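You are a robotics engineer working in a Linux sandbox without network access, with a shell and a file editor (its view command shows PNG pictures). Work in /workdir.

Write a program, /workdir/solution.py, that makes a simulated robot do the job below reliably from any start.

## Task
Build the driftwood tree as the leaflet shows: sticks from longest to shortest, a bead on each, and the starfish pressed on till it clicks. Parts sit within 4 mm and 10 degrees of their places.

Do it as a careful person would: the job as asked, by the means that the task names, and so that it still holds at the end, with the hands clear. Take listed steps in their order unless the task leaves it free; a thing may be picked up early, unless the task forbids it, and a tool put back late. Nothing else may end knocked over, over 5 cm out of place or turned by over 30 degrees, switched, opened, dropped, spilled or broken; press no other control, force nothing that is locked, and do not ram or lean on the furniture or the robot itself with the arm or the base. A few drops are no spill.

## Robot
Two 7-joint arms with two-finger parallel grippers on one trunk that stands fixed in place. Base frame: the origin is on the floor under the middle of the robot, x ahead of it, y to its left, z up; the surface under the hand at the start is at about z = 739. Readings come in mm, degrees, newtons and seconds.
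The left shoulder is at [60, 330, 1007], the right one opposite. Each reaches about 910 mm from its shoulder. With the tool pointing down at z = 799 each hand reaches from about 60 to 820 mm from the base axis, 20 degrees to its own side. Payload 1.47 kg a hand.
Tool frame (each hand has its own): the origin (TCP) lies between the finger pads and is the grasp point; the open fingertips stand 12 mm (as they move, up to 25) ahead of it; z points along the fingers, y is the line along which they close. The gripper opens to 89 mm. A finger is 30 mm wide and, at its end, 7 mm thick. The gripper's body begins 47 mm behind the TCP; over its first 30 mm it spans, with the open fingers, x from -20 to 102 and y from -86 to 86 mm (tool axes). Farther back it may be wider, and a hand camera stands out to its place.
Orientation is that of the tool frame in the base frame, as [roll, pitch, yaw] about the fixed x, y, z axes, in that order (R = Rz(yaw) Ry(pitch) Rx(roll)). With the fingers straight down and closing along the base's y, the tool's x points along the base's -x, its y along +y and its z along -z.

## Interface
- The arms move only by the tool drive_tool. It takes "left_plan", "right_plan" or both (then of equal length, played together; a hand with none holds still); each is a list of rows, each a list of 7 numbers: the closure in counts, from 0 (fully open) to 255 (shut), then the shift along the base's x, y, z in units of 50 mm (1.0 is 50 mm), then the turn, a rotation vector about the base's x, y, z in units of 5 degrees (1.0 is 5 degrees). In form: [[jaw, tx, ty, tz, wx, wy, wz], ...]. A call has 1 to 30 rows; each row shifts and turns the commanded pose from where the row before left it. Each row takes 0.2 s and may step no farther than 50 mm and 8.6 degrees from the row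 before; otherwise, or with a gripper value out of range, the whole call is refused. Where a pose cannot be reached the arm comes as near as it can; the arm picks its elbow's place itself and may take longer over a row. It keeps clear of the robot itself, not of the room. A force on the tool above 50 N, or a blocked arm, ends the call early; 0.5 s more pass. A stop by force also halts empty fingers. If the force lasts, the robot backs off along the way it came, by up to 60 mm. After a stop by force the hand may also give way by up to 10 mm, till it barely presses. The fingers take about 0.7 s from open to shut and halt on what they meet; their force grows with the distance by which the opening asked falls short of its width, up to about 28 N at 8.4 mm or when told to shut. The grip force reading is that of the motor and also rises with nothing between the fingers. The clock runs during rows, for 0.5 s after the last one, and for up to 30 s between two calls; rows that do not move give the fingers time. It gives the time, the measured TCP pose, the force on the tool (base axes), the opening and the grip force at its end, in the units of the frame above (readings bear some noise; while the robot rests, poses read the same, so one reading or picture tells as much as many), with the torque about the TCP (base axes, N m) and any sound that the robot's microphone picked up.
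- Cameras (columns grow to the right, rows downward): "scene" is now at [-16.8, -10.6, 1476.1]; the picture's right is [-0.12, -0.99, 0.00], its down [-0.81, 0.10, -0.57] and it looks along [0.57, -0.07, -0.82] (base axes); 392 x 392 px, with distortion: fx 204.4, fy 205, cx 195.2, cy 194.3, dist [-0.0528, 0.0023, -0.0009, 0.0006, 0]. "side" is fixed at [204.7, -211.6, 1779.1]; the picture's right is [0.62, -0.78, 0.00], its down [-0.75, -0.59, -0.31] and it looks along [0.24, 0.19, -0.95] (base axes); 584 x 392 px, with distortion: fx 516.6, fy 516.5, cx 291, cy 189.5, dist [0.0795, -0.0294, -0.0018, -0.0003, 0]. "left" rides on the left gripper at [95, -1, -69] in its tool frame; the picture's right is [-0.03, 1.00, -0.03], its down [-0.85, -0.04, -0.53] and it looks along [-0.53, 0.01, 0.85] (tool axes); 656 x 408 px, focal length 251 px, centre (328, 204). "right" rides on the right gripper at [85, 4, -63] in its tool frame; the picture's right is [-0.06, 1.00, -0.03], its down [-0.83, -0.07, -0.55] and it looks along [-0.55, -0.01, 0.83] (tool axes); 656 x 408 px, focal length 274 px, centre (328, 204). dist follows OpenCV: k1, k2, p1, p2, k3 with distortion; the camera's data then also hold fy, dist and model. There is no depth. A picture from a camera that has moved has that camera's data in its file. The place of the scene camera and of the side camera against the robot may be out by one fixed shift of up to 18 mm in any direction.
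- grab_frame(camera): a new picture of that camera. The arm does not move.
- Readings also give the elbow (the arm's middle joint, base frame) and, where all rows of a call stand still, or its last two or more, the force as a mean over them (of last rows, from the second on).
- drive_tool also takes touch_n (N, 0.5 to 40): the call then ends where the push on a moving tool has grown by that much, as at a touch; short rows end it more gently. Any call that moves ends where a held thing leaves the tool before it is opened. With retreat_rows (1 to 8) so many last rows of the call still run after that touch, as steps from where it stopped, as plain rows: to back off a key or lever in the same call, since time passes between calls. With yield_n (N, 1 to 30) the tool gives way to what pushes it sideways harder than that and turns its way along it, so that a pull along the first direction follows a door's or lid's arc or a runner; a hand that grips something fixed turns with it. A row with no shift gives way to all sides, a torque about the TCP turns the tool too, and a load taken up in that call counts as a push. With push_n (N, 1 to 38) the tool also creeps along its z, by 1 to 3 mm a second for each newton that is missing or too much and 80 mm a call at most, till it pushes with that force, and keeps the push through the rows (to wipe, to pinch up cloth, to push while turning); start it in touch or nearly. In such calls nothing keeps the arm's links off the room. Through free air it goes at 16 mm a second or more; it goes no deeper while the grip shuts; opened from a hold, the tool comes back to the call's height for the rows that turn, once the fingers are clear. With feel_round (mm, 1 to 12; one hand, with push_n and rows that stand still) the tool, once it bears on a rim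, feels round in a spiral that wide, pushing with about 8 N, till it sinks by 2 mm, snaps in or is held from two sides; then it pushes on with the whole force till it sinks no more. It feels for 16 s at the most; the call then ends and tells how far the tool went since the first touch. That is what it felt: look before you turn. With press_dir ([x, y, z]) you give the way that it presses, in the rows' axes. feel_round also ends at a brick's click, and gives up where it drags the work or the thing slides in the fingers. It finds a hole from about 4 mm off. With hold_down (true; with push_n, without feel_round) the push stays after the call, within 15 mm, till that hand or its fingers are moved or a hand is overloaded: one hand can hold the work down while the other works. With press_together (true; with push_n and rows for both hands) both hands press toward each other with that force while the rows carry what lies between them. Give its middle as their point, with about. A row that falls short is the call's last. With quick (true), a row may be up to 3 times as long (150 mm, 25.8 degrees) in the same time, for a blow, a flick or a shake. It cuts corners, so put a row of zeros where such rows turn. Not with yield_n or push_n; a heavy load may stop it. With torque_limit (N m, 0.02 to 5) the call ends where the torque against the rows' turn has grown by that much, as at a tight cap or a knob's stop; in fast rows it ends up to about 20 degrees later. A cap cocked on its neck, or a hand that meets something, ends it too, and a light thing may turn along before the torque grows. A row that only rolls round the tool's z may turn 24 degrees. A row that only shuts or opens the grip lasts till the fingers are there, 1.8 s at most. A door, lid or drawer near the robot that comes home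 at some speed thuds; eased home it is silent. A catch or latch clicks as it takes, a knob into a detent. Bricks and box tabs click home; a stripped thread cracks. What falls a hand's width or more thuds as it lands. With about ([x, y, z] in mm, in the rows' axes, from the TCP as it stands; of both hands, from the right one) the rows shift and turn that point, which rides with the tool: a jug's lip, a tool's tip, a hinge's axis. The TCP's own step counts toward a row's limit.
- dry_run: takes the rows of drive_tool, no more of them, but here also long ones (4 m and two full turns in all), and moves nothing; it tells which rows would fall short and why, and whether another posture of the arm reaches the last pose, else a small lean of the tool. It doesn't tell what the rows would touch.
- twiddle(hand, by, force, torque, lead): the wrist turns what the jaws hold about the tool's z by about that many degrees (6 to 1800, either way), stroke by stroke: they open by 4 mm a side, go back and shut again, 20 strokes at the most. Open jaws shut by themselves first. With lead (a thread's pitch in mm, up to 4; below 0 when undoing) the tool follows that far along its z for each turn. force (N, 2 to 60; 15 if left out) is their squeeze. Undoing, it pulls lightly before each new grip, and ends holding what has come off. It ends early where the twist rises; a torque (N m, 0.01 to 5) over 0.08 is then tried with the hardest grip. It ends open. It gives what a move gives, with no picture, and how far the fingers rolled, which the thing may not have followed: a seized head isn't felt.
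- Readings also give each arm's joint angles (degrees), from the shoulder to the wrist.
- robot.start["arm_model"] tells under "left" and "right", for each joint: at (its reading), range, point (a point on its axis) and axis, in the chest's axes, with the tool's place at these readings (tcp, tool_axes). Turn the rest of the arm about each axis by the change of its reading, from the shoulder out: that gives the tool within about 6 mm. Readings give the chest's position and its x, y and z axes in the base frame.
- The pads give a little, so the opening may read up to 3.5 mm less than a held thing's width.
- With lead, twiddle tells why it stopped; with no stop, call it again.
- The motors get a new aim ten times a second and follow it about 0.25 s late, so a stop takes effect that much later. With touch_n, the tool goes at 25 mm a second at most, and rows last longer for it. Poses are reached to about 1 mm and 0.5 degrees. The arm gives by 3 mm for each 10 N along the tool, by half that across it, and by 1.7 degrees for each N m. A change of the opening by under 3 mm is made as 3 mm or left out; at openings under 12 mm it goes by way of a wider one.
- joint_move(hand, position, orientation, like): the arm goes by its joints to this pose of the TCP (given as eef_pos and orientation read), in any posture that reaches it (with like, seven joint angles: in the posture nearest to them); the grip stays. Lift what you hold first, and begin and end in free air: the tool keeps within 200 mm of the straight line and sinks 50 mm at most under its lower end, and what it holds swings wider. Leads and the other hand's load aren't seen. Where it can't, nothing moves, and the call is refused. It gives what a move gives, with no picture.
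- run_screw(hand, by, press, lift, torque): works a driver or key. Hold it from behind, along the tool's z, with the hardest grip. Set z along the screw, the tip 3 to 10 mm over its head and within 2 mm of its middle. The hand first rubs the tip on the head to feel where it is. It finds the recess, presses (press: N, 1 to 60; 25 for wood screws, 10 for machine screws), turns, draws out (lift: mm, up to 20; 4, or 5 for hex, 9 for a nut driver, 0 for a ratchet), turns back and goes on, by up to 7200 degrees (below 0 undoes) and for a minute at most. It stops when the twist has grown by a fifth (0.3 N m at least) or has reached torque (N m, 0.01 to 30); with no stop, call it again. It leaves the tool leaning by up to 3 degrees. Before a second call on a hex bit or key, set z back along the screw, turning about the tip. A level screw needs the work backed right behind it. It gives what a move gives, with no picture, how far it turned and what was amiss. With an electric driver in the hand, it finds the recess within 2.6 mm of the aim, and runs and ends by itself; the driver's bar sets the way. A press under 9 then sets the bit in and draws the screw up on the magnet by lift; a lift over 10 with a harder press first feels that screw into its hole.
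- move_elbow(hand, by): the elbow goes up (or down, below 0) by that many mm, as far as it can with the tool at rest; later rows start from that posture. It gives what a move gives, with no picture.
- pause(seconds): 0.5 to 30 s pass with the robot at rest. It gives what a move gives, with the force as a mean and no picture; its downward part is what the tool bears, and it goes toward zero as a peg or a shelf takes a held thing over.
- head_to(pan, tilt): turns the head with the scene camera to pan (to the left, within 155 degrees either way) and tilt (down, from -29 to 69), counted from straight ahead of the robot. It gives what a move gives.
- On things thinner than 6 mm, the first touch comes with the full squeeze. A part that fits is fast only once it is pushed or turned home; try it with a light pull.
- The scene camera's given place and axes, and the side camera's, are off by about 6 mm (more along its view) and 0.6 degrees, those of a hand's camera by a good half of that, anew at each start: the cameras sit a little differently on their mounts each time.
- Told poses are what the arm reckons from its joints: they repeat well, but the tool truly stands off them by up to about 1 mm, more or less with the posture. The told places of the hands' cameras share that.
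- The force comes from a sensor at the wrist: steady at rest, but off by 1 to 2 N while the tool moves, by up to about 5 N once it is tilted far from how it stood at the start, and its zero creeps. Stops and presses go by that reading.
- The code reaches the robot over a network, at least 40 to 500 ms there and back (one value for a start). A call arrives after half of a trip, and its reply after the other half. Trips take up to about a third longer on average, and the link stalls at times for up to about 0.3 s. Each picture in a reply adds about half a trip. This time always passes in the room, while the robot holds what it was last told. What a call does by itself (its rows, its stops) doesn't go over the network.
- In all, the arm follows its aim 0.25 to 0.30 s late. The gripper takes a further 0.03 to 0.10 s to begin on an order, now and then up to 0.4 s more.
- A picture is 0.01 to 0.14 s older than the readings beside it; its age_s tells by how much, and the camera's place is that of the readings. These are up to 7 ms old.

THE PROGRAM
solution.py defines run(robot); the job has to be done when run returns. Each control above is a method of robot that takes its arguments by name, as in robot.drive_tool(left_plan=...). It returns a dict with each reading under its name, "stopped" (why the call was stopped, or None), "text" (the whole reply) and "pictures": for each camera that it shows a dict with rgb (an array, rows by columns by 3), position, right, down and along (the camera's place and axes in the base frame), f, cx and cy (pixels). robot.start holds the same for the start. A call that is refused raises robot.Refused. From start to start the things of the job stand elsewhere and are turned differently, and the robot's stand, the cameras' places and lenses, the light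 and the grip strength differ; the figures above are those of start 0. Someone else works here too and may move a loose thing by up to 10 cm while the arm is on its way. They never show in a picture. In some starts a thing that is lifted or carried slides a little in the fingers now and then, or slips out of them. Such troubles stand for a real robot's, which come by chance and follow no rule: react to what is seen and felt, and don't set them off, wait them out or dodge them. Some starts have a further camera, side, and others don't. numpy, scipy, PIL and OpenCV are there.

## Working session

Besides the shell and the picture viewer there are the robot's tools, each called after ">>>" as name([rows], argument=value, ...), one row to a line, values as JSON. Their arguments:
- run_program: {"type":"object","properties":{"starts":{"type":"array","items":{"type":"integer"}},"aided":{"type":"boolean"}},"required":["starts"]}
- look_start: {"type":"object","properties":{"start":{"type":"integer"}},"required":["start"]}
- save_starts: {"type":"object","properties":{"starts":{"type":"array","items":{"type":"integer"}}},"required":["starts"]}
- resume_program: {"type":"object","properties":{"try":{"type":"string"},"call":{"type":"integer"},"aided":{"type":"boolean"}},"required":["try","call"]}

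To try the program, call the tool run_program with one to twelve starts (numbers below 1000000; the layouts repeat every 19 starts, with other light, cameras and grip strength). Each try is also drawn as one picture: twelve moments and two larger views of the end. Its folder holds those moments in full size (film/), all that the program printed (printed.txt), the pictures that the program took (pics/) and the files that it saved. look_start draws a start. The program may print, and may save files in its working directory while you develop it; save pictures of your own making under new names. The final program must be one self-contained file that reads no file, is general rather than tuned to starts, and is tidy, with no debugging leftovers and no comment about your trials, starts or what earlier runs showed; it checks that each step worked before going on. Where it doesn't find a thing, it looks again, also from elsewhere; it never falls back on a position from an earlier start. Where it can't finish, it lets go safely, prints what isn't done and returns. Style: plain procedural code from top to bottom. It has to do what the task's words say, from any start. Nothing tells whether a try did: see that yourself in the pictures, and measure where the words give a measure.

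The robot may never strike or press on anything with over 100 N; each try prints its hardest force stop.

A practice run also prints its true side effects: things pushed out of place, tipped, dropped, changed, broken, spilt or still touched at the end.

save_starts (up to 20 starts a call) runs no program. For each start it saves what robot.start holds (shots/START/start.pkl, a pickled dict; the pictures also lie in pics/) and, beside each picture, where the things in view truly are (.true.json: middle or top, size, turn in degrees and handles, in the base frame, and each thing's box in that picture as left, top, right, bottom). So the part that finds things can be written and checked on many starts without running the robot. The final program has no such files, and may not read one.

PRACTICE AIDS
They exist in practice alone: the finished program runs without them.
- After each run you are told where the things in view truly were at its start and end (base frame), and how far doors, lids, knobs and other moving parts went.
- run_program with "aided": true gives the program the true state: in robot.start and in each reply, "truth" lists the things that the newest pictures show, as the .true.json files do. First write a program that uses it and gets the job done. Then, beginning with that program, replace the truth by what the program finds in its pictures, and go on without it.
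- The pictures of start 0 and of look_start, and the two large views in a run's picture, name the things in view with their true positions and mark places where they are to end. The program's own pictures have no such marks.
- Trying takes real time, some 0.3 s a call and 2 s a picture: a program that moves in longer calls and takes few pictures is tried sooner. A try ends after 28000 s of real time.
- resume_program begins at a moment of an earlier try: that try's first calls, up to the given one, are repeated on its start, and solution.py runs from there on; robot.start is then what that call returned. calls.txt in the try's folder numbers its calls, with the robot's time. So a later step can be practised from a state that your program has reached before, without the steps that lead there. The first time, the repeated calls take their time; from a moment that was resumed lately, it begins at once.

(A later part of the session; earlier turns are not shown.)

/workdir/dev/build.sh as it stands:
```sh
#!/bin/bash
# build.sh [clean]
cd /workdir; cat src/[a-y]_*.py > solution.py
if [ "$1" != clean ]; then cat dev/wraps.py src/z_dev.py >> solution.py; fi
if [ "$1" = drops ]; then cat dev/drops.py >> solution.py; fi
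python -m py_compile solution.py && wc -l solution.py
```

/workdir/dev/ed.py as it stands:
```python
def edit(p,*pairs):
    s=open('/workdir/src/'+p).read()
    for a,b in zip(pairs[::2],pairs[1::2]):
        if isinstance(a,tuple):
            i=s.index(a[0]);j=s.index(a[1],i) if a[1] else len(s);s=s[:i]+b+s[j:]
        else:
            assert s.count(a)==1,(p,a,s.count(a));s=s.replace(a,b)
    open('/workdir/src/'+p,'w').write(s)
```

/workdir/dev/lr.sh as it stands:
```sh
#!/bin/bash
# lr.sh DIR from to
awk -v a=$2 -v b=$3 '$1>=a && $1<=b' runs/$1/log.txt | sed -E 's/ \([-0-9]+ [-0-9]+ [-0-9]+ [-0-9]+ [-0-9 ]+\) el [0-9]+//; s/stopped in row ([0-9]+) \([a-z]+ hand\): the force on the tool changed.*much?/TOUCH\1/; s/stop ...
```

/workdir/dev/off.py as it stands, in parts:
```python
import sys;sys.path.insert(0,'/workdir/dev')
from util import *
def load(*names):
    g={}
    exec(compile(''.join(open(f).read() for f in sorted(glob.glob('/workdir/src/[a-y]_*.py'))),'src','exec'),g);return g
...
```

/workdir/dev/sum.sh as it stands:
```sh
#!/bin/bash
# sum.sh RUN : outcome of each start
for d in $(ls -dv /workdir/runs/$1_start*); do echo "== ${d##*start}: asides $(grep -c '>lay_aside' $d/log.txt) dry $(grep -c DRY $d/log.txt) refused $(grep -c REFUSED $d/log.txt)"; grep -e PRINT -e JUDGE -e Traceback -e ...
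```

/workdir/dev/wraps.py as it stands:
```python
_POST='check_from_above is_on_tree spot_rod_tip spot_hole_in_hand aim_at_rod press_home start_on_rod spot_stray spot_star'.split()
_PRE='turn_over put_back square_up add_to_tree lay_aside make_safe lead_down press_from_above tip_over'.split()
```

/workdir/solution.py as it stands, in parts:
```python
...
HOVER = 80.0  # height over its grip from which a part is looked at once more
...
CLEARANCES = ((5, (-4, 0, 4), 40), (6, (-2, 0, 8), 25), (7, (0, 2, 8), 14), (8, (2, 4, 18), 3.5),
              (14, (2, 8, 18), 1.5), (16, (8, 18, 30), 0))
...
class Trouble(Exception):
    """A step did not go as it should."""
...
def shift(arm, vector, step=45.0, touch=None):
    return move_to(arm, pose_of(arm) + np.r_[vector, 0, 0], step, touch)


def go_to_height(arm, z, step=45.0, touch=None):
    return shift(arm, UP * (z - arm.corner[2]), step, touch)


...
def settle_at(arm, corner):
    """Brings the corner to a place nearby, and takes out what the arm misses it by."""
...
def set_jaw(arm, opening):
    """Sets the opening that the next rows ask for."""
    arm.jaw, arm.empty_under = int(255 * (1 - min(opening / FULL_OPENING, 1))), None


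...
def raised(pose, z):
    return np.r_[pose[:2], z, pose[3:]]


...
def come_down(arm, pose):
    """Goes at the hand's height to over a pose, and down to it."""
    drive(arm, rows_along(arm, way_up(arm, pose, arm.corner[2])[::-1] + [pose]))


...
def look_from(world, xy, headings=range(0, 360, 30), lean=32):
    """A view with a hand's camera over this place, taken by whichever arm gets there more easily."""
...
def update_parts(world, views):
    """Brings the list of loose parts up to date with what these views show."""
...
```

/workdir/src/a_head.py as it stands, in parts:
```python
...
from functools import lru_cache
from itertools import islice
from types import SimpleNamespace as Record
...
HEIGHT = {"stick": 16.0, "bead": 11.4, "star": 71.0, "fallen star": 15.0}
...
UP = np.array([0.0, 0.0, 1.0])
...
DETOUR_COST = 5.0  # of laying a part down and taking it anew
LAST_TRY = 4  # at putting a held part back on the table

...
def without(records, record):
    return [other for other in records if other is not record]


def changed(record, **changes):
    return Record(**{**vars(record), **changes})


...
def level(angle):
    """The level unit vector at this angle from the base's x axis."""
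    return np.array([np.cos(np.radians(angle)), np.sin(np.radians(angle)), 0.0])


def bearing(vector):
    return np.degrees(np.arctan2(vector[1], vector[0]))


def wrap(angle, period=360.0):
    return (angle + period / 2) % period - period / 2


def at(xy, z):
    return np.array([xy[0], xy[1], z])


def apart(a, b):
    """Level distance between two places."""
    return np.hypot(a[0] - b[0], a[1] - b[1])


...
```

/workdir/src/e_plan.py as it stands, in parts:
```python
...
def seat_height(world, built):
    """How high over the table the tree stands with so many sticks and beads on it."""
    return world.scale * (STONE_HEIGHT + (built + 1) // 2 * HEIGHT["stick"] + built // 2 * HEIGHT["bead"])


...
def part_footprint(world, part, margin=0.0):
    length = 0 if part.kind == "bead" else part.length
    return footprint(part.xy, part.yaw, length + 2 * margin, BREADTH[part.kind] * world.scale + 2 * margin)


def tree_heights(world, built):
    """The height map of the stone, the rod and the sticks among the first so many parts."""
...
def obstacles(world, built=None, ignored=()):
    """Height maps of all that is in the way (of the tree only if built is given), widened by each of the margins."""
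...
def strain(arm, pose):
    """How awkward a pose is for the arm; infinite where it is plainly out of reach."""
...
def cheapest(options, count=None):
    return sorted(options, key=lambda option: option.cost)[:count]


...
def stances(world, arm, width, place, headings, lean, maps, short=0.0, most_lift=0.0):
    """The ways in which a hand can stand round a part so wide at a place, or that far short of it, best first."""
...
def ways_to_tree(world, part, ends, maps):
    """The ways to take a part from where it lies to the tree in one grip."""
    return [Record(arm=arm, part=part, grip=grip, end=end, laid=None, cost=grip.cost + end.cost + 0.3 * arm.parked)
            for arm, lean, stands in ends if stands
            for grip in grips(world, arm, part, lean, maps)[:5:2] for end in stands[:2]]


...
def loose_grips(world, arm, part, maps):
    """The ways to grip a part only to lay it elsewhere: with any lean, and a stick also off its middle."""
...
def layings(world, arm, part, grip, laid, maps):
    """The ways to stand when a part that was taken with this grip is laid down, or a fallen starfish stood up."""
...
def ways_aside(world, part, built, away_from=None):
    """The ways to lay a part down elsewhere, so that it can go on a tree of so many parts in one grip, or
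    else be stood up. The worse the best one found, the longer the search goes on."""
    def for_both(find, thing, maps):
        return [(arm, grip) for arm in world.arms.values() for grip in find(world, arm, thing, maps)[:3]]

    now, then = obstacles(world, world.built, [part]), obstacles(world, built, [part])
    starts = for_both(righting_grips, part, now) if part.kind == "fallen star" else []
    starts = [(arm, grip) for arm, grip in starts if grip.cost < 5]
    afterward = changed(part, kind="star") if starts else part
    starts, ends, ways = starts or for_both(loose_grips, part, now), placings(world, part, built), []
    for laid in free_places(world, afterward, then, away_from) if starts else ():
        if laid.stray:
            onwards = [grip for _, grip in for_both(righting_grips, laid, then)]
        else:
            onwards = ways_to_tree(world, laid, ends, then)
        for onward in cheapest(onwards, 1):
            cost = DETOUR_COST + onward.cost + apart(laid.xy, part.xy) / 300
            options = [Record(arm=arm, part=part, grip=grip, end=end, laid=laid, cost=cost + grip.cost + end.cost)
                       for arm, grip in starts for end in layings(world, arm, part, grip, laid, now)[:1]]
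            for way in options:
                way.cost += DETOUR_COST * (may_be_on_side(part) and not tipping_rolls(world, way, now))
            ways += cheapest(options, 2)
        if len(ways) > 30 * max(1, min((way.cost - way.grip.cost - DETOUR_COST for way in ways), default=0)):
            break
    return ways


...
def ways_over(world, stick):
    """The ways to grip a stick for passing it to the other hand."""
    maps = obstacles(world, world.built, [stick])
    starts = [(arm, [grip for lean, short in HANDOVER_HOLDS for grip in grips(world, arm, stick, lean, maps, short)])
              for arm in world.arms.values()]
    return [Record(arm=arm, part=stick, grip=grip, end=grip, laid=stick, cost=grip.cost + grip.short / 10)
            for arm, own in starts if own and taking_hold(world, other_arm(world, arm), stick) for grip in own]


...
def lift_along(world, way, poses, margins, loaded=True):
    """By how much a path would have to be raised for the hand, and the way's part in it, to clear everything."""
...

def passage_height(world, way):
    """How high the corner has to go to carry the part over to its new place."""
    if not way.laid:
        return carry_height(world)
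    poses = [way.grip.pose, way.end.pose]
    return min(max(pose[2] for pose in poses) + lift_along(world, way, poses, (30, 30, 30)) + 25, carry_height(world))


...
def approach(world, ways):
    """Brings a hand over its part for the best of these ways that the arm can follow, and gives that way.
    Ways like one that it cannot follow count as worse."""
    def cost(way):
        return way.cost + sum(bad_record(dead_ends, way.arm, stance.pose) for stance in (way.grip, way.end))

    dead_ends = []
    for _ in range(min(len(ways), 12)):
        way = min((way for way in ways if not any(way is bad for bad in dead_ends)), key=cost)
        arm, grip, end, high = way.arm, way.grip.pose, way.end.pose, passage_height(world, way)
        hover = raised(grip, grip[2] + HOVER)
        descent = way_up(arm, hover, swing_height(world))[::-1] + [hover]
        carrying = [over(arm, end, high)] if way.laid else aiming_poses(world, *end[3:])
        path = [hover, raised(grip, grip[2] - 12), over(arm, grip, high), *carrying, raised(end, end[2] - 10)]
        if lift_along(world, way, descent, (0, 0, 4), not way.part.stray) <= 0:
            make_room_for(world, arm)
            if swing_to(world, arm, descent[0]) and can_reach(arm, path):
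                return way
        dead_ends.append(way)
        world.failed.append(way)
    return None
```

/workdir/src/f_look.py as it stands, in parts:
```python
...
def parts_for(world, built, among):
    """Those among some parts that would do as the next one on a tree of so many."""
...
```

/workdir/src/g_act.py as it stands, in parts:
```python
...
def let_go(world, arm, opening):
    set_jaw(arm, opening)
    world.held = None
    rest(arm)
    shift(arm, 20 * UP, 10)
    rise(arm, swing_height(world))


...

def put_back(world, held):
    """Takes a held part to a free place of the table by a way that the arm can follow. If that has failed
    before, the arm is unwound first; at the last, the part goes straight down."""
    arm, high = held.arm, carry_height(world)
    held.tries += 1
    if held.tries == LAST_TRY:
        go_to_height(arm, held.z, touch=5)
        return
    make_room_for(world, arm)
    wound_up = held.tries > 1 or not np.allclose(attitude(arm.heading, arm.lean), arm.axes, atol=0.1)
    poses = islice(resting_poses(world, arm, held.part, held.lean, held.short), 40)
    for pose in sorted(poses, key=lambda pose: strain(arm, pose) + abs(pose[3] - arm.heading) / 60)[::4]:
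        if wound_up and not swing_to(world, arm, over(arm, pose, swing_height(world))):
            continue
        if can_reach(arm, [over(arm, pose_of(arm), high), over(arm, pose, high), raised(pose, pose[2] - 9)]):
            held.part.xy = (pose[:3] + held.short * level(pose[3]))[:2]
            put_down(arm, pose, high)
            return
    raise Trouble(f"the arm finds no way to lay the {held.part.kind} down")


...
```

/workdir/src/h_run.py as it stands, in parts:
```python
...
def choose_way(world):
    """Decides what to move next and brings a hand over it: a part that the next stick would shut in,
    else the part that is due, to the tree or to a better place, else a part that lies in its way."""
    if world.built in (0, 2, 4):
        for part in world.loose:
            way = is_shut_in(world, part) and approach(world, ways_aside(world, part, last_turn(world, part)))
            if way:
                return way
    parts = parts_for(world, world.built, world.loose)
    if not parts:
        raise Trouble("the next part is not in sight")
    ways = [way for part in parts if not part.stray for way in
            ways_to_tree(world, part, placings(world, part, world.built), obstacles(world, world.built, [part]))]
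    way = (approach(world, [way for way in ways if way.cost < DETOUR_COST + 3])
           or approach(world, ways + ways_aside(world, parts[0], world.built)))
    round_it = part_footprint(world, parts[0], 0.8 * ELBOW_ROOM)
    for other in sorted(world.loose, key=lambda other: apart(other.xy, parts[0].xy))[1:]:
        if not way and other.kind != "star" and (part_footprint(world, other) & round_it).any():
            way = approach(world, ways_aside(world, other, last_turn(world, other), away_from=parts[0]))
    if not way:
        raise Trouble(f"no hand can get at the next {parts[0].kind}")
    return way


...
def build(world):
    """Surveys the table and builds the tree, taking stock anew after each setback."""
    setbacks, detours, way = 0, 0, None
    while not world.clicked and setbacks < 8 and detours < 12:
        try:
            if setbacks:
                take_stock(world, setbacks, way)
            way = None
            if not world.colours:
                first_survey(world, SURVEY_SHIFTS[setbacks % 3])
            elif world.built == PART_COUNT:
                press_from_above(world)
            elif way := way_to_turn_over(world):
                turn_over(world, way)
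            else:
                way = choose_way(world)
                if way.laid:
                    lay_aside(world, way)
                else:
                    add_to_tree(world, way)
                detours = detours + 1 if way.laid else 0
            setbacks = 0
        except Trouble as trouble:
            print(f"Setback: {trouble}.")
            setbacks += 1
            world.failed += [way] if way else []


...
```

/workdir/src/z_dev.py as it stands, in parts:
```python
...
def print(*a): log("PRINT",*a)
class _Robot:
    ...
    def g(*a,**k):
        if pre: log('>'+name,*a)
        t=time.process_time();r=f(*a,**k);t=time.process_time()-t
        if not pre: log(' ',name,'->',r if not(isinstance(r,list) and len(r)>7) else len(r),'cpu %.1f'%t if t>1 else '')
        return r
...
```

```bash
cd /workdir && python - <<'E'
import sys;sys.path.insert(0,'dev')
from ed import edit
edit('a_head.py','LAST_TRY = 4','DRAG = 50.0  # how far a part that cannot be gripped is drawn over the table\nLAST_TRY = 4')
edit('e_plan.py','def passage_height(world, way):','''def ways_to_drag(world, part):
    """The ways to set the shut fingertips on a stick or bead and draw it toward where there is most room."""
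    def crowding(turn):
        swept = np.any([part_footprint(world, changed(part, xy=part.xy + share * DRAG * level(turn)[:2]))
                        for share in (0.3, 0.65, 1)], 0)
        return sum((maps[margin][swept] > 0).mean() for margin in (0, 8, 30)) + 5 * (~world.table_top[swept]).mean()

    maps, ways = obstacles(world, world.built, [part]), []
    outward = bearing(part.xy - world.stone.xy)
    pull = DRAG * level(outward + min(range(-180, 180, 15), key=lambda turn: crowding(outward + turn) + abs(turn) / 300))
    top, laid = at(part.xy, world.table + HEIGHT[part.kind] * world.scale), changed(part, xy=part.xy + pull[:2])
    shares = (0, 0.2, -0.2, 0.4, -0.4) if part.kind == "stick" else (0,)
    for arm, share, lean in product(world.arms.values(), shares, (58, 45, 30)):
        place = top + share * part.length * level(part.yaw)
        for grip in stances(world, arm, -5, place, range(0, 360, 15), lean, maps, short=4)[:2]:
            end = changed(grip, pose=grip.pose + np.r_[pull, 0, 0])
            way = Record(arm=arm, part=part, grip=grip, end=end, laid=laid, dragged=True,
                         cost=grip.cost + strain(arm, end.pose) + 10 * abs(share))
            if way.cost < np.inf and lift_along(world, way, [grip.pose, end.pose], (-4, 0, 4), loaded=False) <= 0:
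                ways.append(way)
    return ways


def passage_height(world, way):''')
edit('a_head.py','from itertools import islice','from itertools import islice, product')
E
ls worlds | head -30; cat > dev/mc_drag.py <<'E'
import sys;sys.path.insert(0,'/workdir/dev')
from off import *
import collections,time
rng=np.random.default_rng(int(sys.argv[1]));C=collections.Counter();t=time.time();T=[]
for n in range(int(sys.argv[2])):
    d=sorted(glob.glob('/workdir/runs/05[25]_start*/world.pkl'));w=pickle.load(open(d[n%len(d)],'rb'));w.failed=[]
    w.built=int(rng.integers(1,14))
    for b in range(w.built): w.loose=without(w.loose,parts_for(w,b,w.loose)[0])
    p=parts_for(w,w.built,w.loose)[0];a=rng.uniform(0,360)
    r=w.scale*np.hypot(63*np.cos(np.radians(a-w.stone.yaw)),54*np.sin(np.radians(a-w.stone.yaw)))+12+rng.uniform(0,15)
    p.xy=w.stone.xy+(r*level(a)+(p.kind=='stick')*rng.uniform(-.4,.4)*p.length*level(a+90))[:2];p.yaw=a+90
    maps=obstacles(w,w.built,[p]);c=min([g.cost for arm in w.arms.values() for g in loose_grips(w,arm,p,maps)],default=99)
    t0=time.time();dg=c>20 and min([x.cost for x in ways_to_drag(w,p)],default=99);T.append(time.time()-t0)
    cov=(tree_heights(w,w.built)[part_footprint(w,changed(p,kind='bead'),-6)]>seat_height(w,0)+1).all()
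    C[p.kind,'grip' if c<20 else 'tight' if c<99 else 'none', '' if c<20 else 'drag' if dg<20 else 'tightdrag' if dg<99 else 'NO-covered' if cov else 'NO-behind' if abs(wrap(a))<60 else 'NO-front' if abs(wrap(a))>130 else 'NO']+=1
for k in sorted(C): print(k,C[k])
print(max(T),time.time()-t)
E
timeout 550 python dev/mc_drag.py 0 200
```

```text
0.pkl
1.pkl
10.pkl
11.pkl
12.pkl
13.pkl
14.pkl
15.pkl
16.pkl
17.pkl
18.pkl
2.pkl
3.pkl
4.pkl
5.pkl
6.pkl
7.pkl
8.pkl
9.pkl
('bead', 'grip', '') 16
('bead', 'none', 'NO') 8
('bead', 'none', 'NO-behind') 19
('bead', 'none', 'NO-covered') 16
('bead', 'none', 'NO-front') 3
('bead', 'none', 'drag') 21
('bead', 'none', 'tightdrag') 12
('bead', 'tight', 'drag') 10
('bead', 'tight', 'tightdrag') 1
('stick', 'grip', '') 28
('stick', 'none', 'NO') 2
('stick', 'none', 'NO-covered') 4
('stick', 'none', 'drag') 45
('stick', 'none', 'tightdrag') 6
('stick', 'tight', 'drag') 8
('stick', 'tight', 'tightdrag') 1
29.66056203842163 180.4427387714386
```

```bash
cd /workdir && python - <<'E'
import sys;sys.path.insert(0,'dev')
from ed import edit
edit('e_plan.py',('def ways_to_drag(world, part):','def passage_height(world, way):'),'''def way_to_room(world, part, maps):
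    """The level shift that takes a part over the table to where there is most room."""
    def crowding(turn):
        swept = np.any([part_footprint(world, changed(part, xy=part.xy + share * DRAG * level(turn)[:2]))
                        for share in (0.3, 0.65, 1)], 0)
        return (sum((maps[margin][swept] > 0).mean() for margin in (0, 8, 30)) + 5 * (~world.table_top[swept]).mean()
                + abs(wrap(turn - bearing(part.xy - world.stone.xy))) / 300)

    return DRAG * level(min(range(0, 360, 15), key=crowding))


def ways_to_drag(world, part):
    """The ways to set the shut fingertips on a stick or bead and draw it to where there is room to grip it."""
    maps, ways = obstacles(world, world.built, [part]), []
    top, pull = at(part.xy, world.table + HEIGHT[part.kind] * world.scale), way_to_room(world, part, maps)
    shares = {"stick": (0, 0.2, -0.2, 0.4, -0.4), "star": ()}.get(part.kind, (0,))
    for arm, share, lean in product(world.arms.values(), shares, (58, 45, 30)):
        place = top + share * part.length * level(part.yaw)
        for grip in stances(world, arm, -CLEARANCES[0][0], place, range(0, 360, 15), lean, maps, short=4)[:2]:
            end = changed(grip, pose=grip.pose + np.r_[pull, 0, 0])
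            ways.append(Record(arm=arm, part=part, grip=grip, end=end, laid=changed(part, xy=part.xy + pull[:2]),
                               dragged=True, cost=grip.cost + strain(arm, end.pose) + 10 * abs(share)))
    return [way for way in cheapest(ways, 30)
            if way.cost < np.inf and lift_along(world, way, [way.grip.pose, way.end.pose], (-4, 0, 4), False) <= 0]


''',
'''    return [Record(arm=arm, part=part, grip=grip, end=end, laid=None, cost=grip.cost + end.cost + 0.3 * arm.parked)
''','''    return [Record(arm=arm, part=part, grip=grip, end=end, laid=None, dragged=False,
                   cost=grip.cost + end.cost + 0.3 * arm.parked)
''',
'''            options = [Record(arm=arm, part=part, grip=grip, end=end, laid=laid, cost=cost + grip.cost + end.cost)
''','''            options = [Record(arm=arm, part=part, grip=grip, end=end, laid=laid, dragged=False,
                              cost=cost + grip.cost + end.cost)
''',
'grip=grip, end=grip, laid=stick, cost','grip=grip, end=grip, laid=stick, dragged=False, cost',
'(0, 0, 4), not way.part.stray) <= 0','(0, 0, 4), not (way.part.stray or way.dragged)) <= 0')
edit('g_act.py','def put_back(world, held):','''def drag(world, way):
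    """Sets the shut fingertips on a part, draws it over the table and looks how it lies then."""
    arm, pose = way.arm, way.grip.pose
    set_jaw(arm, 0.3)
    come_down(arm, raised(pose, pose[2] + HOVER))
    settle_at(arm, at(pose, arm.corner[2] - 15))
    if go_to_height(arm, pose[2] + 14, touch=5):
        raise Trouble(f"something is in the way to the {way.part.kind}")
    go_to_height(arm, pose[2] - 6, 1.5, touch=3)
    shift(arm, way.end.pose[:3] - pose[:3], 5)
    let_go(world, arm, 0.3)
    world.loose, world.failed = without(world.loose, way.part), world.failed + [way]
    update_parts(world, [look_from(world, way.laid.xy)])


def put_back(world, held):''')
edit('h_run.py','''    if not way:
        raise Trouble(f"no hand can get''','''    way = way or approach(world, ways_to_drag(world, parts[0]))
    if not way:
        raise Trouble(f"no hand can get''',
'''    else the part that is due, to the tree or to a better place, else a part that lies in its way."""
    if world.built in (0, 2, 4):''','''    else the part that is due, to the tree or to a better place, else a part that lies in its way.
    If there is still no room to grip it, it is dragged."""
    if world.built % 2 == 0:''',
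'''                if way.laid:
                    lay_aside''','''                if way.dragged:
                    drag(world, way)
                elif way.laid:
                    lay_aside''')
E
sed -i "s/_PRE='turn_over/_PRE='drag turn_over/" dev/wraps.py
cat > dev/beside.py <<'E'

# hook: lays parts right beside the stone first and leaves them there
_cw=choose_way;_TODO=None
def choose_way(world):
    global _TODO
    if _TODO is None:
        _TODO=[(6,90),(10,-90)] if world.stone.xy[1]<0 else [(3,65),(5,115),(7,-65),(12,-110)]
    while _TODO and world.built==0:
        n,a=_TODO.pop(0);part=parts_for(world,n,world.loose)[-1]
        r=world.scale*(np.hypot(63*np.cos(np.radians(a)),54*np.sin(np.radians(a)))+(22 if part.kind=='stick' else 16));a+=world.stone.yaw
        laid=changed(part,xy=world.stone.xy+r*level(a)[:2],yaw=a+90);now=obstacles(world,0,[part])
        ways=[Record(arm=arm,part=part,grip=g,end=e,laid=laid,dragged=False,cost=g.cost+e.cost) for arm in world.arms.values() for g in loose_grips(world,arm,part,now)[:10] for e in layings(world,arm,part,g,laid,now)[:1]]
        way=approach(world,ways);print('HOOK',n,a,bool(way))
        if way: return way
    return _cw(world)
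def is_shut_in(world,part): return False
E
dev/build.sh && cat dev/beside.py >> solution.py && awk 'length>120' src/[a-y]_*.py
```

```text
1871 solution.py
    return [Record(arm=arm, part=stick, grip=grip, end=grip, laid=stick, dragged=False, cost=grip.cost + grip.short / 10)
```

>>> run_program(starts=[148,151,143,138], aided=true)

```text
start 148: the program ran to its end; ended at 1452 s after 889 calls; force stops 0; side effects: none; picture: runs/062_start148/film.png
truly, at the start (base frame, mm): stone tree base middle [424.0, -20.0, 877.0], turned 17.0 degrees; driftwood stick middle [348.0, 213.0, 756.0], turned 81.0 degrees; sea glass bead middle [420.0, -164.0, 754.0], turned 160.0 degrees; driftwood stick middle [473.0, 231.0, 756.0], turned 101.0 degrees; sea glass bead middle [286.0, -34.0, 754.0], turned 157.0 degrees; driftwood stick middle [470.0, -228.0, 756.0], turned 3.0 degrees; sea glass bead middle [550.0, -9.0, 754.0], turned -21.0 degrees; driftwood stick middle [556.0, 226.0, 756.0], turned -66.0 degrees; sea glass bead middle [364.0, -253.0, 754.0], turned 143.0 degrees; driftwood stick middle [254.0, 114.0, 756.0], turned -103.0 degrees; sea glass bead middle [371.0, -312.0, 754.0], turned -98.0 degrees; driftwood stick middle [556.0, -118.0, 756.0], turned -26.0 degrees; sea glass bead middle [381.0, -156.0, 754.0], turned 53.0 degrees; driftwood stick middle [287.0, -175.0, 756.0], turned 119.0 degrees; sea glass bead middle [338.0, -98.0, 754.0], turned -6.0 degrees; starfish topper middle [644.0, -283.0, 799.0], turned -98.0 degrees
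truly, at the end (base frame, mm): stone tree base middle [424.0, -20.0, 877.0], turned 17.0 degrees; driftwood stick middle [424.0, -21.0, 796.0], turned 17.0 degrees; sea glass bead middle [424.0, -21.0, 810.0], turned 102.0 degrees; driftwood stick middle [424.0, -21.0, 825.0], turned -139.0 degrees; sea glass bead middle [423.0, -21.0, 926.0], turned -31.0 degrees; driftwood stick middle [423.0, -21.0, 854.0], turned -1.0 degrees; sea glass bead middle [424.0, -21.0, 955.0], turned -111.0 degrees; driftwood stick middle [423.0, -21.0, 883.0], turned 31.0 degrees; sea glass bead middle [423.0, -21.0, 897.0], turned 125.0 degrees; driftwood stick middle [423.0, -20.0, 911.0], turned 176.0 degrees; sea glass bead middle [424.0, -20.0, 839.0], turned -103.0 degrees; driftwood stick middle [423.0, -21.0, 940.0], turned 33.0 degrees; sea glass bead middle [423.0, -21.0, 868.0], turned 31.0 degrees; driftwood stick middle [424.0, -21.0, 969.0], turned -163.0 degrees; sea glass bead middle [424.0, -20.0, 984.0], turned -125.0 degrees; starfish topper middle [424.0, -20.0, 1029.0], turned -162.0 degrees

start 151: the program ran to its end; ended at 1019 s after 676 calls; force stops 0; side effects: none; picture: runs/062_start151/film.png
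truly, at the start (base frame, mm): stone tree base middle [523.0, 59.0, 870.0], turned -69.0 degrees; driftwood stick middle [414.0, 206.0, 746.0], turned 91.0 degrees; sea glass bead middle [326.0, 307.0, 744.0], turned 73.0 degrees; driftwood stick middle [517.0, 258.0, 746.0], turned 98.0 degrees; sea glass bead middle [404.0, -15.0, 744.0], turned -43.0 degrees; driftwood stick middle [457.0, -133.0, 746.0], turned 4.0 degrees; sea glass bead middle [384.0, 63.0, 744.0], turned 71.0 degrees; driftwood stick middle [629.0, 265.0, 746.0], turned -87.0 degrees; sea glass bead middle [609.0, 70.0, 744.0], turned 136.0 degrees; driftwood stick middle [579.0, 237.0, 746.0], turned 82.0 degrees; sea glass bead middle [344.0, -141.0, 744.0], turned 26.0 degrees; driftwood stick middle [456.0, 333.0, 746.0], turned -75.0 degrees; sea glass bead middle [479.0, 211.0, 744.0], turned -90.0 degrees; driftwood stick middle [713.0, -218.0, 746.0], turned -11.0 degrees; sea glass bead middle [334.0, 7.0, 744.0], turned 54.0 degrees; starfish topper middle [553.0, -181.0, 790.0], turned 34.0 degrees
truly, at the end (base frame, mm): stone tree base middle [522.0, 59.0, 870.0], turned -69.0 degrees; driftwood stick middle [522.0, 60.0, 787.0], turned -68.0 degrees; sea glass bead middle [523.0, 59.0, 802.0], turned 46.0 degrees; driftwood stick middle [522.0, 60.0, 817.0], turned 137.0 degrees; sea glass bead middle [523.0, 60.0, 831.0], turned -14.0 degrees; driftwood stick middle [522.0, 59.0, 846.0], turned -87.0 degrees; sea glass bead middle [522.0, 59.0, 861.0], turned 45.0 degrees; driftwood stick middle [522.0, 60.0, 876.0], turned -53.0 degrees; sea glass bead middle [522.0, 60.0, 979.0], turned -165.0 degrees; driftwood stick middle [523.0, 59.0, 905.0], turned 91.0 degrees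; sea glass bead middle [522.0, 59.0, 920.0], turned 60.0 degrees; driftwood stick middle [523.0, 60.0, 935.0], turned -52.0 degrees; sea glass bead middle [523.0, 59.0, 949.0], turned -75.0 degrees; driftwood stick middle [523.0, 59.0, 964.0], turned -68.0 degrees; sea glass bead middle [523.0, 60.0, 890.0], turned 107.0 degrees; starfish topper middle [522.0, 59.0, 1025.0], turned 112.0 degrees

start 143: the program ran to its end; ended at 1138 s after 730 calls; force stops 0; side effects: none; picture: runs/062_start143/film.png
truly, at the start (base frame, mm): stone tree base middle [517.0, -43.0, 873.0], turned -106.0 degrees; driftwood stick middle [339.0, 198.0, 745.0], turned -88.0 degrees; sea glass bead middle [455.0, -170.0, 742.0], turned -180.0 degrees; driftwood stick middle [622.0, -185.0, 745.0], turned -91.0 degrees; sea glass bead middle [394.0, -172.0, 742.0], turned -21.0 degrees; driftwood stick middle [477.0, 195.0, 745.0], turned 84.0 degrees; sea glass bead middle [355.0, -214.0, 742.0], turned -127.0 degrees; driftwood stick middle [583.0, 252.0, 745.0], turned 86.0 degrees; sea glass bead middle [465.0, -228.0, 742.0], turned -37.0 degrees; driftwood stick middle [308.0, -54.0, 745.0], turned 130.0 degrees; sea glass bead middle [611.0, 7.0, 742.0], turned 77.0 degrees; driftwood stick middle [411.0, -34.0, 745.0], turned -87.0 degrees; sea glass bead middle [333.0, -256.0, 742.0], turned 170.0 degrees; driftwood stick middle [391.0, 153.0, 745.0], turned 80.0 degrees; sea glass bead middle [424.0, -137.0, 742.0], turned 37.0 degrees; starfish topper middle [511.0, -245.0, 790.0], turned 171.0 degrees
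truly, at the end (base frame, mm): stone tree base middle [517.0, -43.0, 873.0], turned -106.0 degrees; driftwood stick middle [517.0, -44.0, 787.0], turned -107.0 degrees; sea glass bead middle [516.0, -43.0, 986.0], turned 179.0 degrees; driftwood stick middle [516.0, -43.0, 817.0], turned -83.0 degrees; sea glass bead middle [516.0, -43.0, 833.0], turned 3.0 degrees; driftwood stick middle [516.0, -44.0, 848.0], turned -126.0 degrees; sea glass bead middle [516.0, -43.0, 863.0], turned -111.0 degrees; driftwood stick middle [516.0, -43.0, 878.0], turned 87.0 degrees; sea glass bead middle [516.0, -44.0, 894.0], turned -48.0 degrees; driftwood stick middle [516.0, -44.0, 909.0], turned 51.0 degrees; sea glass bead middle [516.0, -43.0, 924.0], turned 123.0 degrees; driftwood stick middle [516.0, -43.0, 940.0], turned -91.0 degrees; sea glass bead middle [516.0, -44.0, 955.0], turned -178.0 degrees; driftwood stick middle [517.0, -44.0, 970.0], turned 73.0 degrees; sea glass bead middle [516.0, -43.0, 802.0], turned 42.0 degrees; starfish topper middle [517.0, -43.0, 1033.0], turned -106.0 degrees

start 138: the program ran to its end; ended at 1007 s after 597 calls; force stops 0; side effects: none; picture: runs/062_start138/film.png
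truly, at the start (base frame, mm): stone tree base middle [545.0, 29.0, 887.0], turned -78.0 degrees; driftwood stick middle [501.0, 245.0, 757.0], turned -70.0 degrees; sea glass bead middle [382.0, -182.0, 754.0], turned -87.0 degrees; driftwood stick middle [347.0, 219.0, 757.0], turned -96.0 degrees; sea glass bead middle [328.0, -220.0, 754.0], turned 121.0 degrees; driftwood stick middle [435.0, 205.0, 757.0], turned 85.0 degrees; sea glass bead middle [378.0, 100.0, 754.0], turned -154.0 degrees; driftwood stick middle [660.0, -70.0, 757.0], turned -89.0 degrees; sea glass bead middle [496.0, -92.0, 754.0], turned 178.0 degrees; driftwood stick middle [640.0, 347.0, 757.0], turned 8.0 degrees; sea glass bead middle [330.0, -62.0, 754.0], turned 76.0 degrees; driftwood stick middle [437.0, -18.0, 757.0], turned -75.0 degrees; sea glass bead middle [473.0, -181.0, 754.0], turned -48.0 degrees; driftwood stick middle [629.0, 76.0, 757.0], turned 110.0 degrees; sea glass bead middle [389.0, -109.0, 754.0], turned 142.0 degrees; starfish topper middle [556.0, -182.0, 803.0], turned -164.0 degrees
truly, at the end (base frame, mm): stone tree base middle [545.0, 29.0, 887.0], turned -78.0 degrees; driftwood stick middle [545.0, 29.0, 800.0], turned -79.0 degrees; sea glass bead middle [545.0, 29.0, 815.0], turned -60.0 degrees; driftwood stick middle [545.0, 29.0, 831.0], turned -55.0 degrees; sea glass bead middle [545.0, 29.0, 846.0], turned 164.0 degrees; driftwood stick middle [545.0, 29.0, 862.0], turned 82.0 degrees; sea glass bead middle [545.0, 29.0, 970.0], turned 174.0 degrees; driftwood stick middle [545.0, 29.0, 893.0], turned -65.0 degrees; sea glass bead middle [545.0, 29.0, 1001.0], turned 162.0 degrees; driftwood stick middle [546.0, 28.0, 923.0], turned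 -100.0 degrees; sea glass bead middle [546.0, 28.0, 939.0], turned 105.0 degrees; driftwood stick middle [545.0, 28.0, 955.0], turned -63.0 degrees; sea glass bead middle [545.0, 28.0, 877.0], turned -31.0 degrees; driftwood stick middle [546.0, 28.0, 986.0], turned -78.0 degrees; sea glass bead middle [546.0, 29.0, 908.0], turned 172.0 degrees; starfish topper middle [545.0, 29.0, 1050.0], turned -79.0 degrees
```

```bash
cd /workdir && dev/sum.sh 062 20; grep -n ">drag" runs/062_start*/log.txt | cut -c1-420
```

```text
== 138: asides 4 dry 0 refused 0
34 54 HOOK 3 -13.86 False
34 54 HOOK 5 36.14 False
34 54 HOOK 7 -143.86 False
34 54 HOOK 12 -188.86 False
250 441 Setback: something is in the way to the stick.
596 1006 The tree is built.
596 1006 JUDGE 0:-1/z+0 1:-1/z+0 2:-1/z-1 3:-1/z-1 4:-1/z-2 5:-1/z-1 6:-1/z-1 7:-1/z+1 loose ()
596 1006 END real 889.67 cpu 26.97
== 143: asides 6 dry 0 refused 0
34 50 HOOK 6 162.98 False
36 54 HOOK 10 -17.02 True
283 459 Setback: the fingers are empty.
729 1138 The tree is built.
729 1138 JUDGE 0:-1/z+0 1:-1/z-1 2:-1/z+0 3:-1/z-1 4:-2/z-1 5:-1/z+0 6:-2/z-1 7:+0/z+1 loose ()
729 1138 END real 1085.71 cpu 36.42
== 148: asides 8 dry 12 refused 5
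37 56 HOOK 6 107.44 True
59 94 HOOK 10 -72.56 False
603 1040 Setback: the fingers are empty.
883 1452 The tree is built.
883 1452 JUDGE 0:+0/z+1 1:+0/z+1 2:+1/z+1 3:+0/z+1 4:+0/z+0 5:+0/z+0 6:-1/z+1 7:+1/z+1 loose ()
883 1452 END real 1152.0 cpu 65.48
== 151: asides 2 dry 0 refused 0
36 50 HOOK 3 -2.74 False
36 50 HOOK 5 47.26 False
36 50 HOOK 7 -132.74 False
36 50 HOOK 12 -177.74 False
51 74 Setback: the fingers are empty.
58 83   is_on_tree -> False 
62 90 Setback: the next part is not in sight.
459 718 Setback: the stick is no longer where it was.
539 832 Setback: the fingers are empty.
675 1019 The tree is built.
675 1019 JUDGE 0:+1/z-1 1:+2/z+0 2:+1/z-1 3:+2/z+0 4:+1/z-1 5:+1/z-1 6:+0/z-1 7:+1/z+0 loose ()
675 1019 END real 923.3 cpu 38.23
runs/062_start143/log.txt:573:487 791 >drag  {arm=right part={xy=[599.2, -67.8] yaw=72.07 bend=-5.96 warm=0.59 green=0.07 kind=stick colour=wood stray=False number=5} grip={cost=3.22 pose=[600.2, -71.7, 754.1, 105.0, 45.0] short=4 opening=8.42 lift=0.0} end={cost=3.22 pose=[625.2, -115.0, 754.1, 105.0, 45.0] short=4 opening=8.42 lift=0.0} dragged=True cost=5.41}
runs/062_start143/log.txt:590:504 819 >drag  {arm=right part={xy=[599.6, -69.6] yaw=71.73 bend=-5.0 warm=0.57 green=0.07 kind=stick colour=wood stray=False number=5} grip={cost=5.23 pose=[600.7, -73.5, 754.1, 105.0, 45.0] short=4 opening=8.42 lift=0.0} end={cost=5.23 pose=[625.7, -116.8, 754.1, 105.0, 45.0] short=4 opening=8.42 lift=0.0} dragged=True cost=7.43}
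runs/062_start143/log.txt:606:520 845 >drag  {arm=right part={xy=[601.1, -70.4] yaw=71.9 bend=-7.21 warm=0.56 green=0.07 kind=stick colour=wood stray=False number=5} grip={cost=4.45 pose=[606.8, -56.9, 754.1, 90.0, 30.0] short=4 opening=2.42 lift=0.0} end={cost=4.45 pose=[631.8, -100.2, 754.1, 90.0, 30.0] short=4 opening=2.42 lift=0.0} dragged=True cost=7.64}
runs/062_start148/log.txt:407:347 594 >drag  {arm=left part={xy=[399.8, 56.4] yaw=17.61 bend=-2.84 warm=0.45 green=-0.01 kind=stick colour=wood stray=False number=3} grip={cost=0.65 pose=[398.7, 60.2, 765.6, -75.0, 45.0] short=4 opening=10.74 lift=0.0} end={cost=0.65 pose=[385.8, 108.5, 765.6, -75.0, 45.0] short=4 opening=10.74 lift=0.0} dragged=True cost=1.64}
runs/062_start148/log.txt:423:363 622 >drag  {arm=left part={xy=[399.6, 57.3] yaw=17.39 bend=-2.54 warm=0.45 green=-0.01 kind=stick colour=wood stray=False number=3} grip={cost=0.76 pose=[399.6, 61.3, 765.6, -90.0, 45.0] short=4 opening=10.74 lift=0.0} end={cost=0.76 pose=[386.6, 109.6, 765.6, -90.0, 45.0] short=4 opening=10.74 lift=0.0} dragged=True cost=1.73}
runs/062_start148/log.txt:440:380 652 >drag  {arm=left part={xy=[398.9, 57.7] yaw=17.55 bend=-2.4 warm=0.45 green=-0.01 kind=stick colour=wood stray=False number=3} grip={cost=0.91 pose=[398.9, 61.7, 765.6, -90.0, 58.0] short=4 opening=10.74 lift=0.0} end={cost=0.91 pose=[386.0, 110.0, 765.6, -90.0, 58.0] short=4 opening=10.74 lift=0.0} dragged=True cost=2.05}
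runs/062_start148/log.txt:456:396 679 >drag  {arm=left part={xy=[397.7, 60.6] yaw=17.39 bend=-2.45 warm=0.45 green=-0.01 kind=stick colour=wood stray=False number=3} grip={cost=0.81 pose=[395.7, 64.0, 765.6, -60.0, 45.0] short=4 opening=10.74 lift=0.0} end={cost=0.81 pose=[382.7, 112.3, 765.6, -60.0, 45.0] short=4 opening=10.74 lift=0.0} dragged=True cost=2.23}
runs/062_start148/log.txt:472:412 707 >drag  {arm=left part={xy=[398.5, 61.1] yaw=17.34 bend=-2.62 warm=0.45 green=-0.01 kind=stick colour=wood stray=False number=3} grip={cost=0.96 pose=[397.5, 65.0, 765.6, -75.0, 58.0] short=4 opening=10.74 lift=0.0} end={cost=0.96 pose=[384.6, 113.3, 765.6, -75.0, 58.0] short=4 opening=10.74 lift=0.0} dragged=True cost=2.32}
runs/062_start148/log.txt:488:428 736 >drag  {arm=left part={xy=[398.0, 61.5] yaw=17.5 bend=-2.12 warm=0.45 green=-0.01 kind=stick colour=wood stray=False number=3} grip={cost=1.76 pose=[394.6, 63.5, 765.6, -30.0, 30.0] short=4 opening=8.74 lift=0.0} end={cost=1.76 pose=[381.6, 111.8, 765.6, -30.0, 30.0] short=4 opening=8.74 lift=0.0} dragged=True cost=2.44}
runs/062_start148/log.txt:504:444 768 >drag  {arm=left part={xy=[398.0, 60.7] yaw=17.42 bend=-2.3 warm=0.45 green=-0.01 kind=stick colour=wood stray=False number=3} grip={cost=1.18 pose=[399.0, 64.6, 765.6, -105.0, 58.0] short=4 opening=10.74 lift=0.0} end={cost=1.18 pose=[386.1, 112.9, 765.6, -105.0, 58.0] short=4 opening=10.74 lift=0.0} dragged=True cost=2.54}
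runs/062_start148/log.txt:520:460 797 >drag  {arm=left part={xy=[395.8, 63.8] yaw=17.41 bend=-2.69 warm=0.45 green=-0.01 kind=stick colour=wood stray=False number=3} grip={cost=1.05 pose=[396.8, 67.6, 765.6, -105.0, 45.0] short=4 opening=10.74 lift=0.0} end={cost=1.05 pose=[383.9, 115.9, 765.6, -105.0, 45.0] short=4 opening=10.74 lift=0.0} dragged=True cost=2.28}
```

```bash
cd /workdir && dev/lr.sh 062_start148 351 359 130;  dev/lr.sh 062_start148 386 391 130; dev/lr.sh 062_start148 434 438 130; dev/lr.sh 062_start143 526 531 130; dev/lr.sh 062_start138 243 252 260
```

```text
351 600 rest [399.0 60.6 830.3] 
352 603 mv l [399.1 60.9 779.5] -75 F (-1.0 -1.2 1.3) w 0.0 
353 606 mv l [398.6 60.2 764.0] -75 F (-0.8 -1.1 1.2) w 0.0 TOUCH13 
354 609 mv l [386.0 108.4 764.5] -75 F (-1.1 -1.5 1.3) w 0.0 
355 610 mv l [386.0 108.2 764.4] -75 F (-1.0 -1.3 1.3) w 0.0 
356 611 mv l [385.9 108.2 784.1] -75 F (-1.1 -1.2 1.1) w 0.0 
357 614 mv l [385.8 108.6 1076.1] -75 F (-0.9 -1.3 0.8) w 0.0 
358 615 mv l [392.4 145.0 1076.2] -90 F (-0.6 -1.2 0.4) w 0.0 
359 617 mv l [392.3 145.2 1076.4] -90 F (-0.7 -1.1 0.7) w 88.8 
386 663 mv l [398.6 61.8 764.1] -89 F (-0.5 -1.3 1.9) w 0.0 TOUCH14 
387 666 mv l [385.5 109.5 764.1] -89 F (-1.1 -1.6 1.3) w 0.0 
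388 667 mv l [385.6 109.5 764.0] -89 F (-1.0 -1.5 1.4) w 0.0 
389 668 mv l [385.8 109.8 783.6] -89 F (-0.6 -1.9 1.3) w 0.0 
390 671 mv l [385.2 109.3 1077.8] -89 F (-0.7 -1.6 0.8) w 0.0 
391 672 mv l [391.2 146.3 1076.4] -90 F (-0.6 -0.8 0.3) w 0.0 
434 748 mv l [394.3 63.6 763.7] -30 F (-1.1 -0.9 1.1) w 0.0 TOUCH14 
435 751 mv l [380.9 112.1 763.7] -30 F (-0.7 -1.1 1.1) w 0.0 
436 752 mv l [380.9 112.0 763.7] -30 F (-0.7 -0.9 1.0) w 0.0 
437 753 mv l [381.2 111.8 783.7] -30 F (-0.5 -0.8 1.4) w 0.0 
438 755 mv l [381.6 112.5 1076.5] -30 F (-1.2 -0.6 1.0) w 0.0 
526 857 mv r [607.4 -56.6 752.4] 90 F (0.4 1.3 -0.1) w 0.0 TOUCH14 
527 859 mv r [632.5 -99.8 752.1] 90 F (0.7 1.3 -0.2) w 0.0 
528 860 mv r [632.5 -100.0 752.0] 90 F (0.8 1.2 -0.3) w 0.0 
529 861 mv r [632.2 -99.7 772.7] 90 F (0.7 1.4 -0.4) w 0.0 
530 864 mv r [632.5 -99.8 1079.1] 90 F (0.5 1.1 0.1) w 0.0 
531 866 mv r [590.6 -135.9 1079.9] 30 F (0.4 0.7 -0.7) w 0.0 
243 428 >lay_aside {arm=right part={xy=[659.7 -69.3] yaw=89.8 bend=-2.27 warm=0.53 green=-0.01 kind=stick colour=wood stray=False number=3} grip={cost=6.18 pose=[659.6 -97.1 749.8 89.8 15.0] short=27.75 opening=35.26 lift=0.0} end={cost=1.04 pose=[446.1 -156.0
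244 431 mv r [659.1 -96.4 831.0] 90 F (-0.3 0.2 0.1) w 47.9 
245 432 rest [659.1 -96.4 830.9] 
246 432 truth ((stone tre (545.0 29.0 887.0) -78.0 0))
246 432 check_from_above -> None 
247 434 rest [659.2 -96.5 830.9] 
248 436 mv r [659.9 -95.4 815.3] 90 F (0.2 0.4 0.6) w 36.0 
249 438 rest [659.9 -95.3 814.7] 
250 441 mv r [660.2 -95.2 764.0] 90 F (-0.1 0.7 1.1) w 36.0 TOUCH2 
250 441 PRINT Setback: something is in the way to the stick.
250 441 >make_safe 
251 444 mv r [635.2 -103.2 1057.0] 90 F (0.0 0.4 -0.5) w 36.0 
252 445 mv r [616.3 -108.3 1097.5] 90 F (-0.3 0.1 -0.6) w 36.0 
```

```bash
cd /workdir && python - <<'E'
import sys;sys.path.insert(0,'dev')
from ed import edit
edit('g_act.py','''    go_to_height(arm, pose[2] - 6, 1.5, touch=3)
    shift(arm, way.end.pose[:3] - pose[:3], 5)
    let_go(world, arm, 0.3)
''','''    if go_to_height(arm, pose[2] - 7, 1.5, touch=3):
        shift(arm, -DRAG_PRESS * UP)
        shift(arm, way.end.pose[:3] - pose[:3], 5, touch=20)
        shift(arm, 2 * DRAG_PRESS * UP, 2)
    let_go(world, arm, 0.3)
''')
edit('a_head.py','DRAG = 50.0  # how far a part that cannot be gripped is drawn over the table','DRAG, DRAG_PRESS = 50.0, 3.0  # how far a part that cannot be gripped is drawn, and how far past the touch it is pressed')
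edit('e_plan.py','''    return [Record(arm=arm, part=stick, grip=grip, end=grip, laid=stick, dragged=False, cost=grip.cost + grip.short / 10)
''','''    return [Record(arm=arm, part=stick, grip=grip, end=grip, laid=stick, dragged=False,
                   cost=grip.cost + grip.short / 10)
''')
E
cat > dev/beside.py <<'E'

# hook: drags free-lying parts in several ways, then stops
def choose_way(world):
    global _TODO
    while _TODO:
        n,lean,rel=_TODO.pop(0);parts=parts_for(world,n,world.loose)
        if not parts: print('HOOK lost',n);continue
        part=parts[-1];maps=obstacles(world,0,[part]);pull=way_to_room(world,part,maps)
        top=at(part.xy,world.table+HEIGHT[part.kind]*world.scale)
        ways=[Record(arm=arm,part=part,grip=g,end=changed(g,pose=g.pose+np.r_[pull,0,0]),laid=changed(part,xy=part.xy+pull[:2]),dragged=True,cost=g.cost+abs(wrap(g.pose[3]-bearing(pull)-rel))/15) for arm in world.arms.values() for g in stances(world,arm,-5,top,range(0,360,15),lean,maps,short=4)]
        ways=[w for w in cheapest(ways,10) if lift_along(world,w,[w.grip.pose,w.end.pose],(-4,0,4),False)<=0]
        way=approach(world,ways)
        if way:
            old=part.xy.copy();drag(world,way);new=min(parts_for(world,n,world.loose),key=lambda p:apart(p.xy,way.laid.xy),default=None)
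            print('HOOK',n,lean,'pull-heading',round(wrap(bearing(pull)-way.grip.pose[3])),'pull-yaw',round(wrap(bearing(pull)-part.yaw,180)),'moved',new and new.xy-old,'of',pull[:2],'bend',part.bend,new and new.bend)
    world.clicked=True;raise Trouble('hook done')
_TODO=[(6,45,180),(1,45,180),(10,58,180),(3,58,180),(0,30,180),(5,30,180),(12,45,180),(4,58,180)]
E
dev/build.sh && cat dev/beside.py >> solution.py && awk 'length>120' src/[a-y]_*.py
```

```text
1874 solution.py
```

>>> run_program(starts=[148,143], aided=true)

```text
start 148: the program ran to its end; ended at 214 s after 131 calls; force stops 0; side effects: none; picture: runs/063_start148/film.png
truly, at the start (base frame, mm): stone tree base middle [424.0, -20.0, 877.0], turned 17.0 degrees; driftwood stick middle [348.0, 213.0, 756.0], turned 81.0 degrees; sea glass bead middle [420.0, -164.0, 754.0], turned 160.0 degrees; driftwood stick middle [473.0, 231.0, 756.0], turned 101.0 degrees; sea glass bead middle [286.0, -34.0, 754.0], turned 157.0 degrees; driftwood stick middle [470.0, -228.0, 756.0], turned 3.0 degrees; sea glass bead middle [550.0, -9.0, 754.0], turned -21.0 degrees; driftwood stick middle [556.0, 226.0, 756.0], turned -66.0 degrees; sea glass bead middle [364.0, -253.0, 754.0], turned 143.0 degrees; driftwood stick middle [254.0, 114.0, 756.0], turned -103.0 degrees; sea glass bead middle [371.0, -312.0, 754.0], turned -98.0 degrees; driftwood stick middle [556.0, -118.0, 756.0], turned -26.0 degrees; sea glass bead middle [381.0, -156.0, 754.0], turned 53.0 degrees; driftwood stick middle [287.0, -175.0, 756.0], turned 119.0 degrees; sea glass bead middle [338.0, -98.0, 754.0], turned -6.0 degrees; starfish topper middle [644.0, -283.0, 799.0], turned -98.0 degrees
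truly, at the end (base frame, mm): stone tree base middle [424.0, -20.0, 877.0], turned 17.0 degrees; driftwood stick middle [325.0, 256.0, 756.0], turned 81.0 degrees; sea glass bead middle [420.0, -164.0, 754.0], turned 160.0 degrees; driftwood stick middle [473.0, 231.0, 756.0], turned 101.0 degrees; sea glass bead middle [262.0, 6.0, 754.0], turned 158.0 degrees; driftwood stick middle [470.0, -228.0, 756.0], turned 3.0 degrees; sea glass bead middle [550.0, -9.0, 754.0], turned -21.0 degrees; driftwood stick middle [543.0, 271.0, 756.0], turned -65.0 degrees; sea glass bead middle [364.0, -253.0, 754.0], turned 143.0 degrees; driftwood stick middle [254.0, 114.0, 756.0], turned -103.0 degrees; sea glass bead middle [371.0, -312.0, 754.0], turned -98.0 degrees; driftwood stick middle [565.0, -153.0, 756.0], turned -23.0 degrees; sea glass bead middle [381.0, -156.0, 754.0], turned 53.0 degrees; driftwood stick middle [287.0, -175.0, 756.0], turned 119.0 degrees; sea glass bead middle [330.0, -98.0, 754.0], turned -4.0 degrees; starfish topper middle [644.0, -283.0, 799.0], turned -98.0 degrees

start 143: the program ran to its end; ended at 319 s after 206 calls; force stops 0; side effects: none; picture: runs/063_start143/film.png
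truly, at the start (base frame, mm): stone tree base middle [517.0, -43.0, 873.0], turned -106.0 degrees; driftwood stick middle [339.0, 198.0, 745.0], turned -88.0 degrees; sea glass bead middle [455.0, -170.0, 742.0], turned -180.0 degrees; driftwood stick middle [622.0, -185.0, 745.0], turned -91.0 degrees; sea glass bead middle [394.0, -172.0, 742.0], turned -21.0 degrees; driftwood stick middle [477.0, 195.0, 745.0], turned 84.0 degrees; sea glass bead middle [355.0, -214.0, 742.0], turned -127.0 degrees; driftwood stick middle [583.0, 252.0, 745.0], turned 86.0 degrees; sea glass bead middle [465.0, -228.0, 742.0], turned -37.0 degrees; driftwood stick middle [308.0, -54.0, 745.0], turned 130.0 degrees; sea glass bead middle [611.0, 7.0, 742.0], turned 77.0 degrees; driftwood stick middle [411.0, -34.0, 745.0], turned -87.0 degrees; sea glass bead middle [333.0, -256.0, 742.0], turned 170.0 degrees; driftwood stick middle [391.0, 153.0, 745.0], turned 80.0 degrees; sea glass bead middle [424.0, -137.0, 742.0], turned 37.0 degrees; starfish topper middle [511.0, -245.0, 790.0], turned 171.0 degrees
truly, at the end (base frame, mm): stone tree base middle [517.0, -43.0, 873.0], turned -106.0 degrees; driftwood stick middle [339.0, 198.0, 745.0], turned -88.0 degrees; sea glass bead middle [455.0, -170.0, 742.0], turned -180.0 degrees; driftwood stick middle [622.0, -185.0, 745.0], turned -91.0 degrees; sea glass bead middle [394.0, -172.0, 742.0], turned -21.0 degrees; driftwood stick middle [464.0, 242.0, 745.0], turned 84.0 degrees; sea glass bead middle [355.0, -214.0, 742.0], turned -127.0 degrees; driftwood stick middle [570.0, 300.0, 745.0], turned 86.0 degrees; sea glass bead middle [435.0, -240.0, 742.0], turned -53.0 degrees; driftwood stick middle [308.0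, -54.0, 745.0], turned 130.0 degrees; sea glass bead middle [617.0, 30.0, 742.0], turned 77.0 degrees; driftwood stick middle [398.0, -26.0, 745.0], turned -101.0 degrees; sea glass bead middle [327.0, -263.0, 742.0], turned 169.0 degrees; driftwood stick middle [403.0, 167.0, 745.0], turned 83.0 degrees; sea glass bead middle [424.0, -137.0, 742.0], turned 37.0 degrees; starfish topper middle [511.0, -245.0, 790.0], turned 171.0 degrees
```

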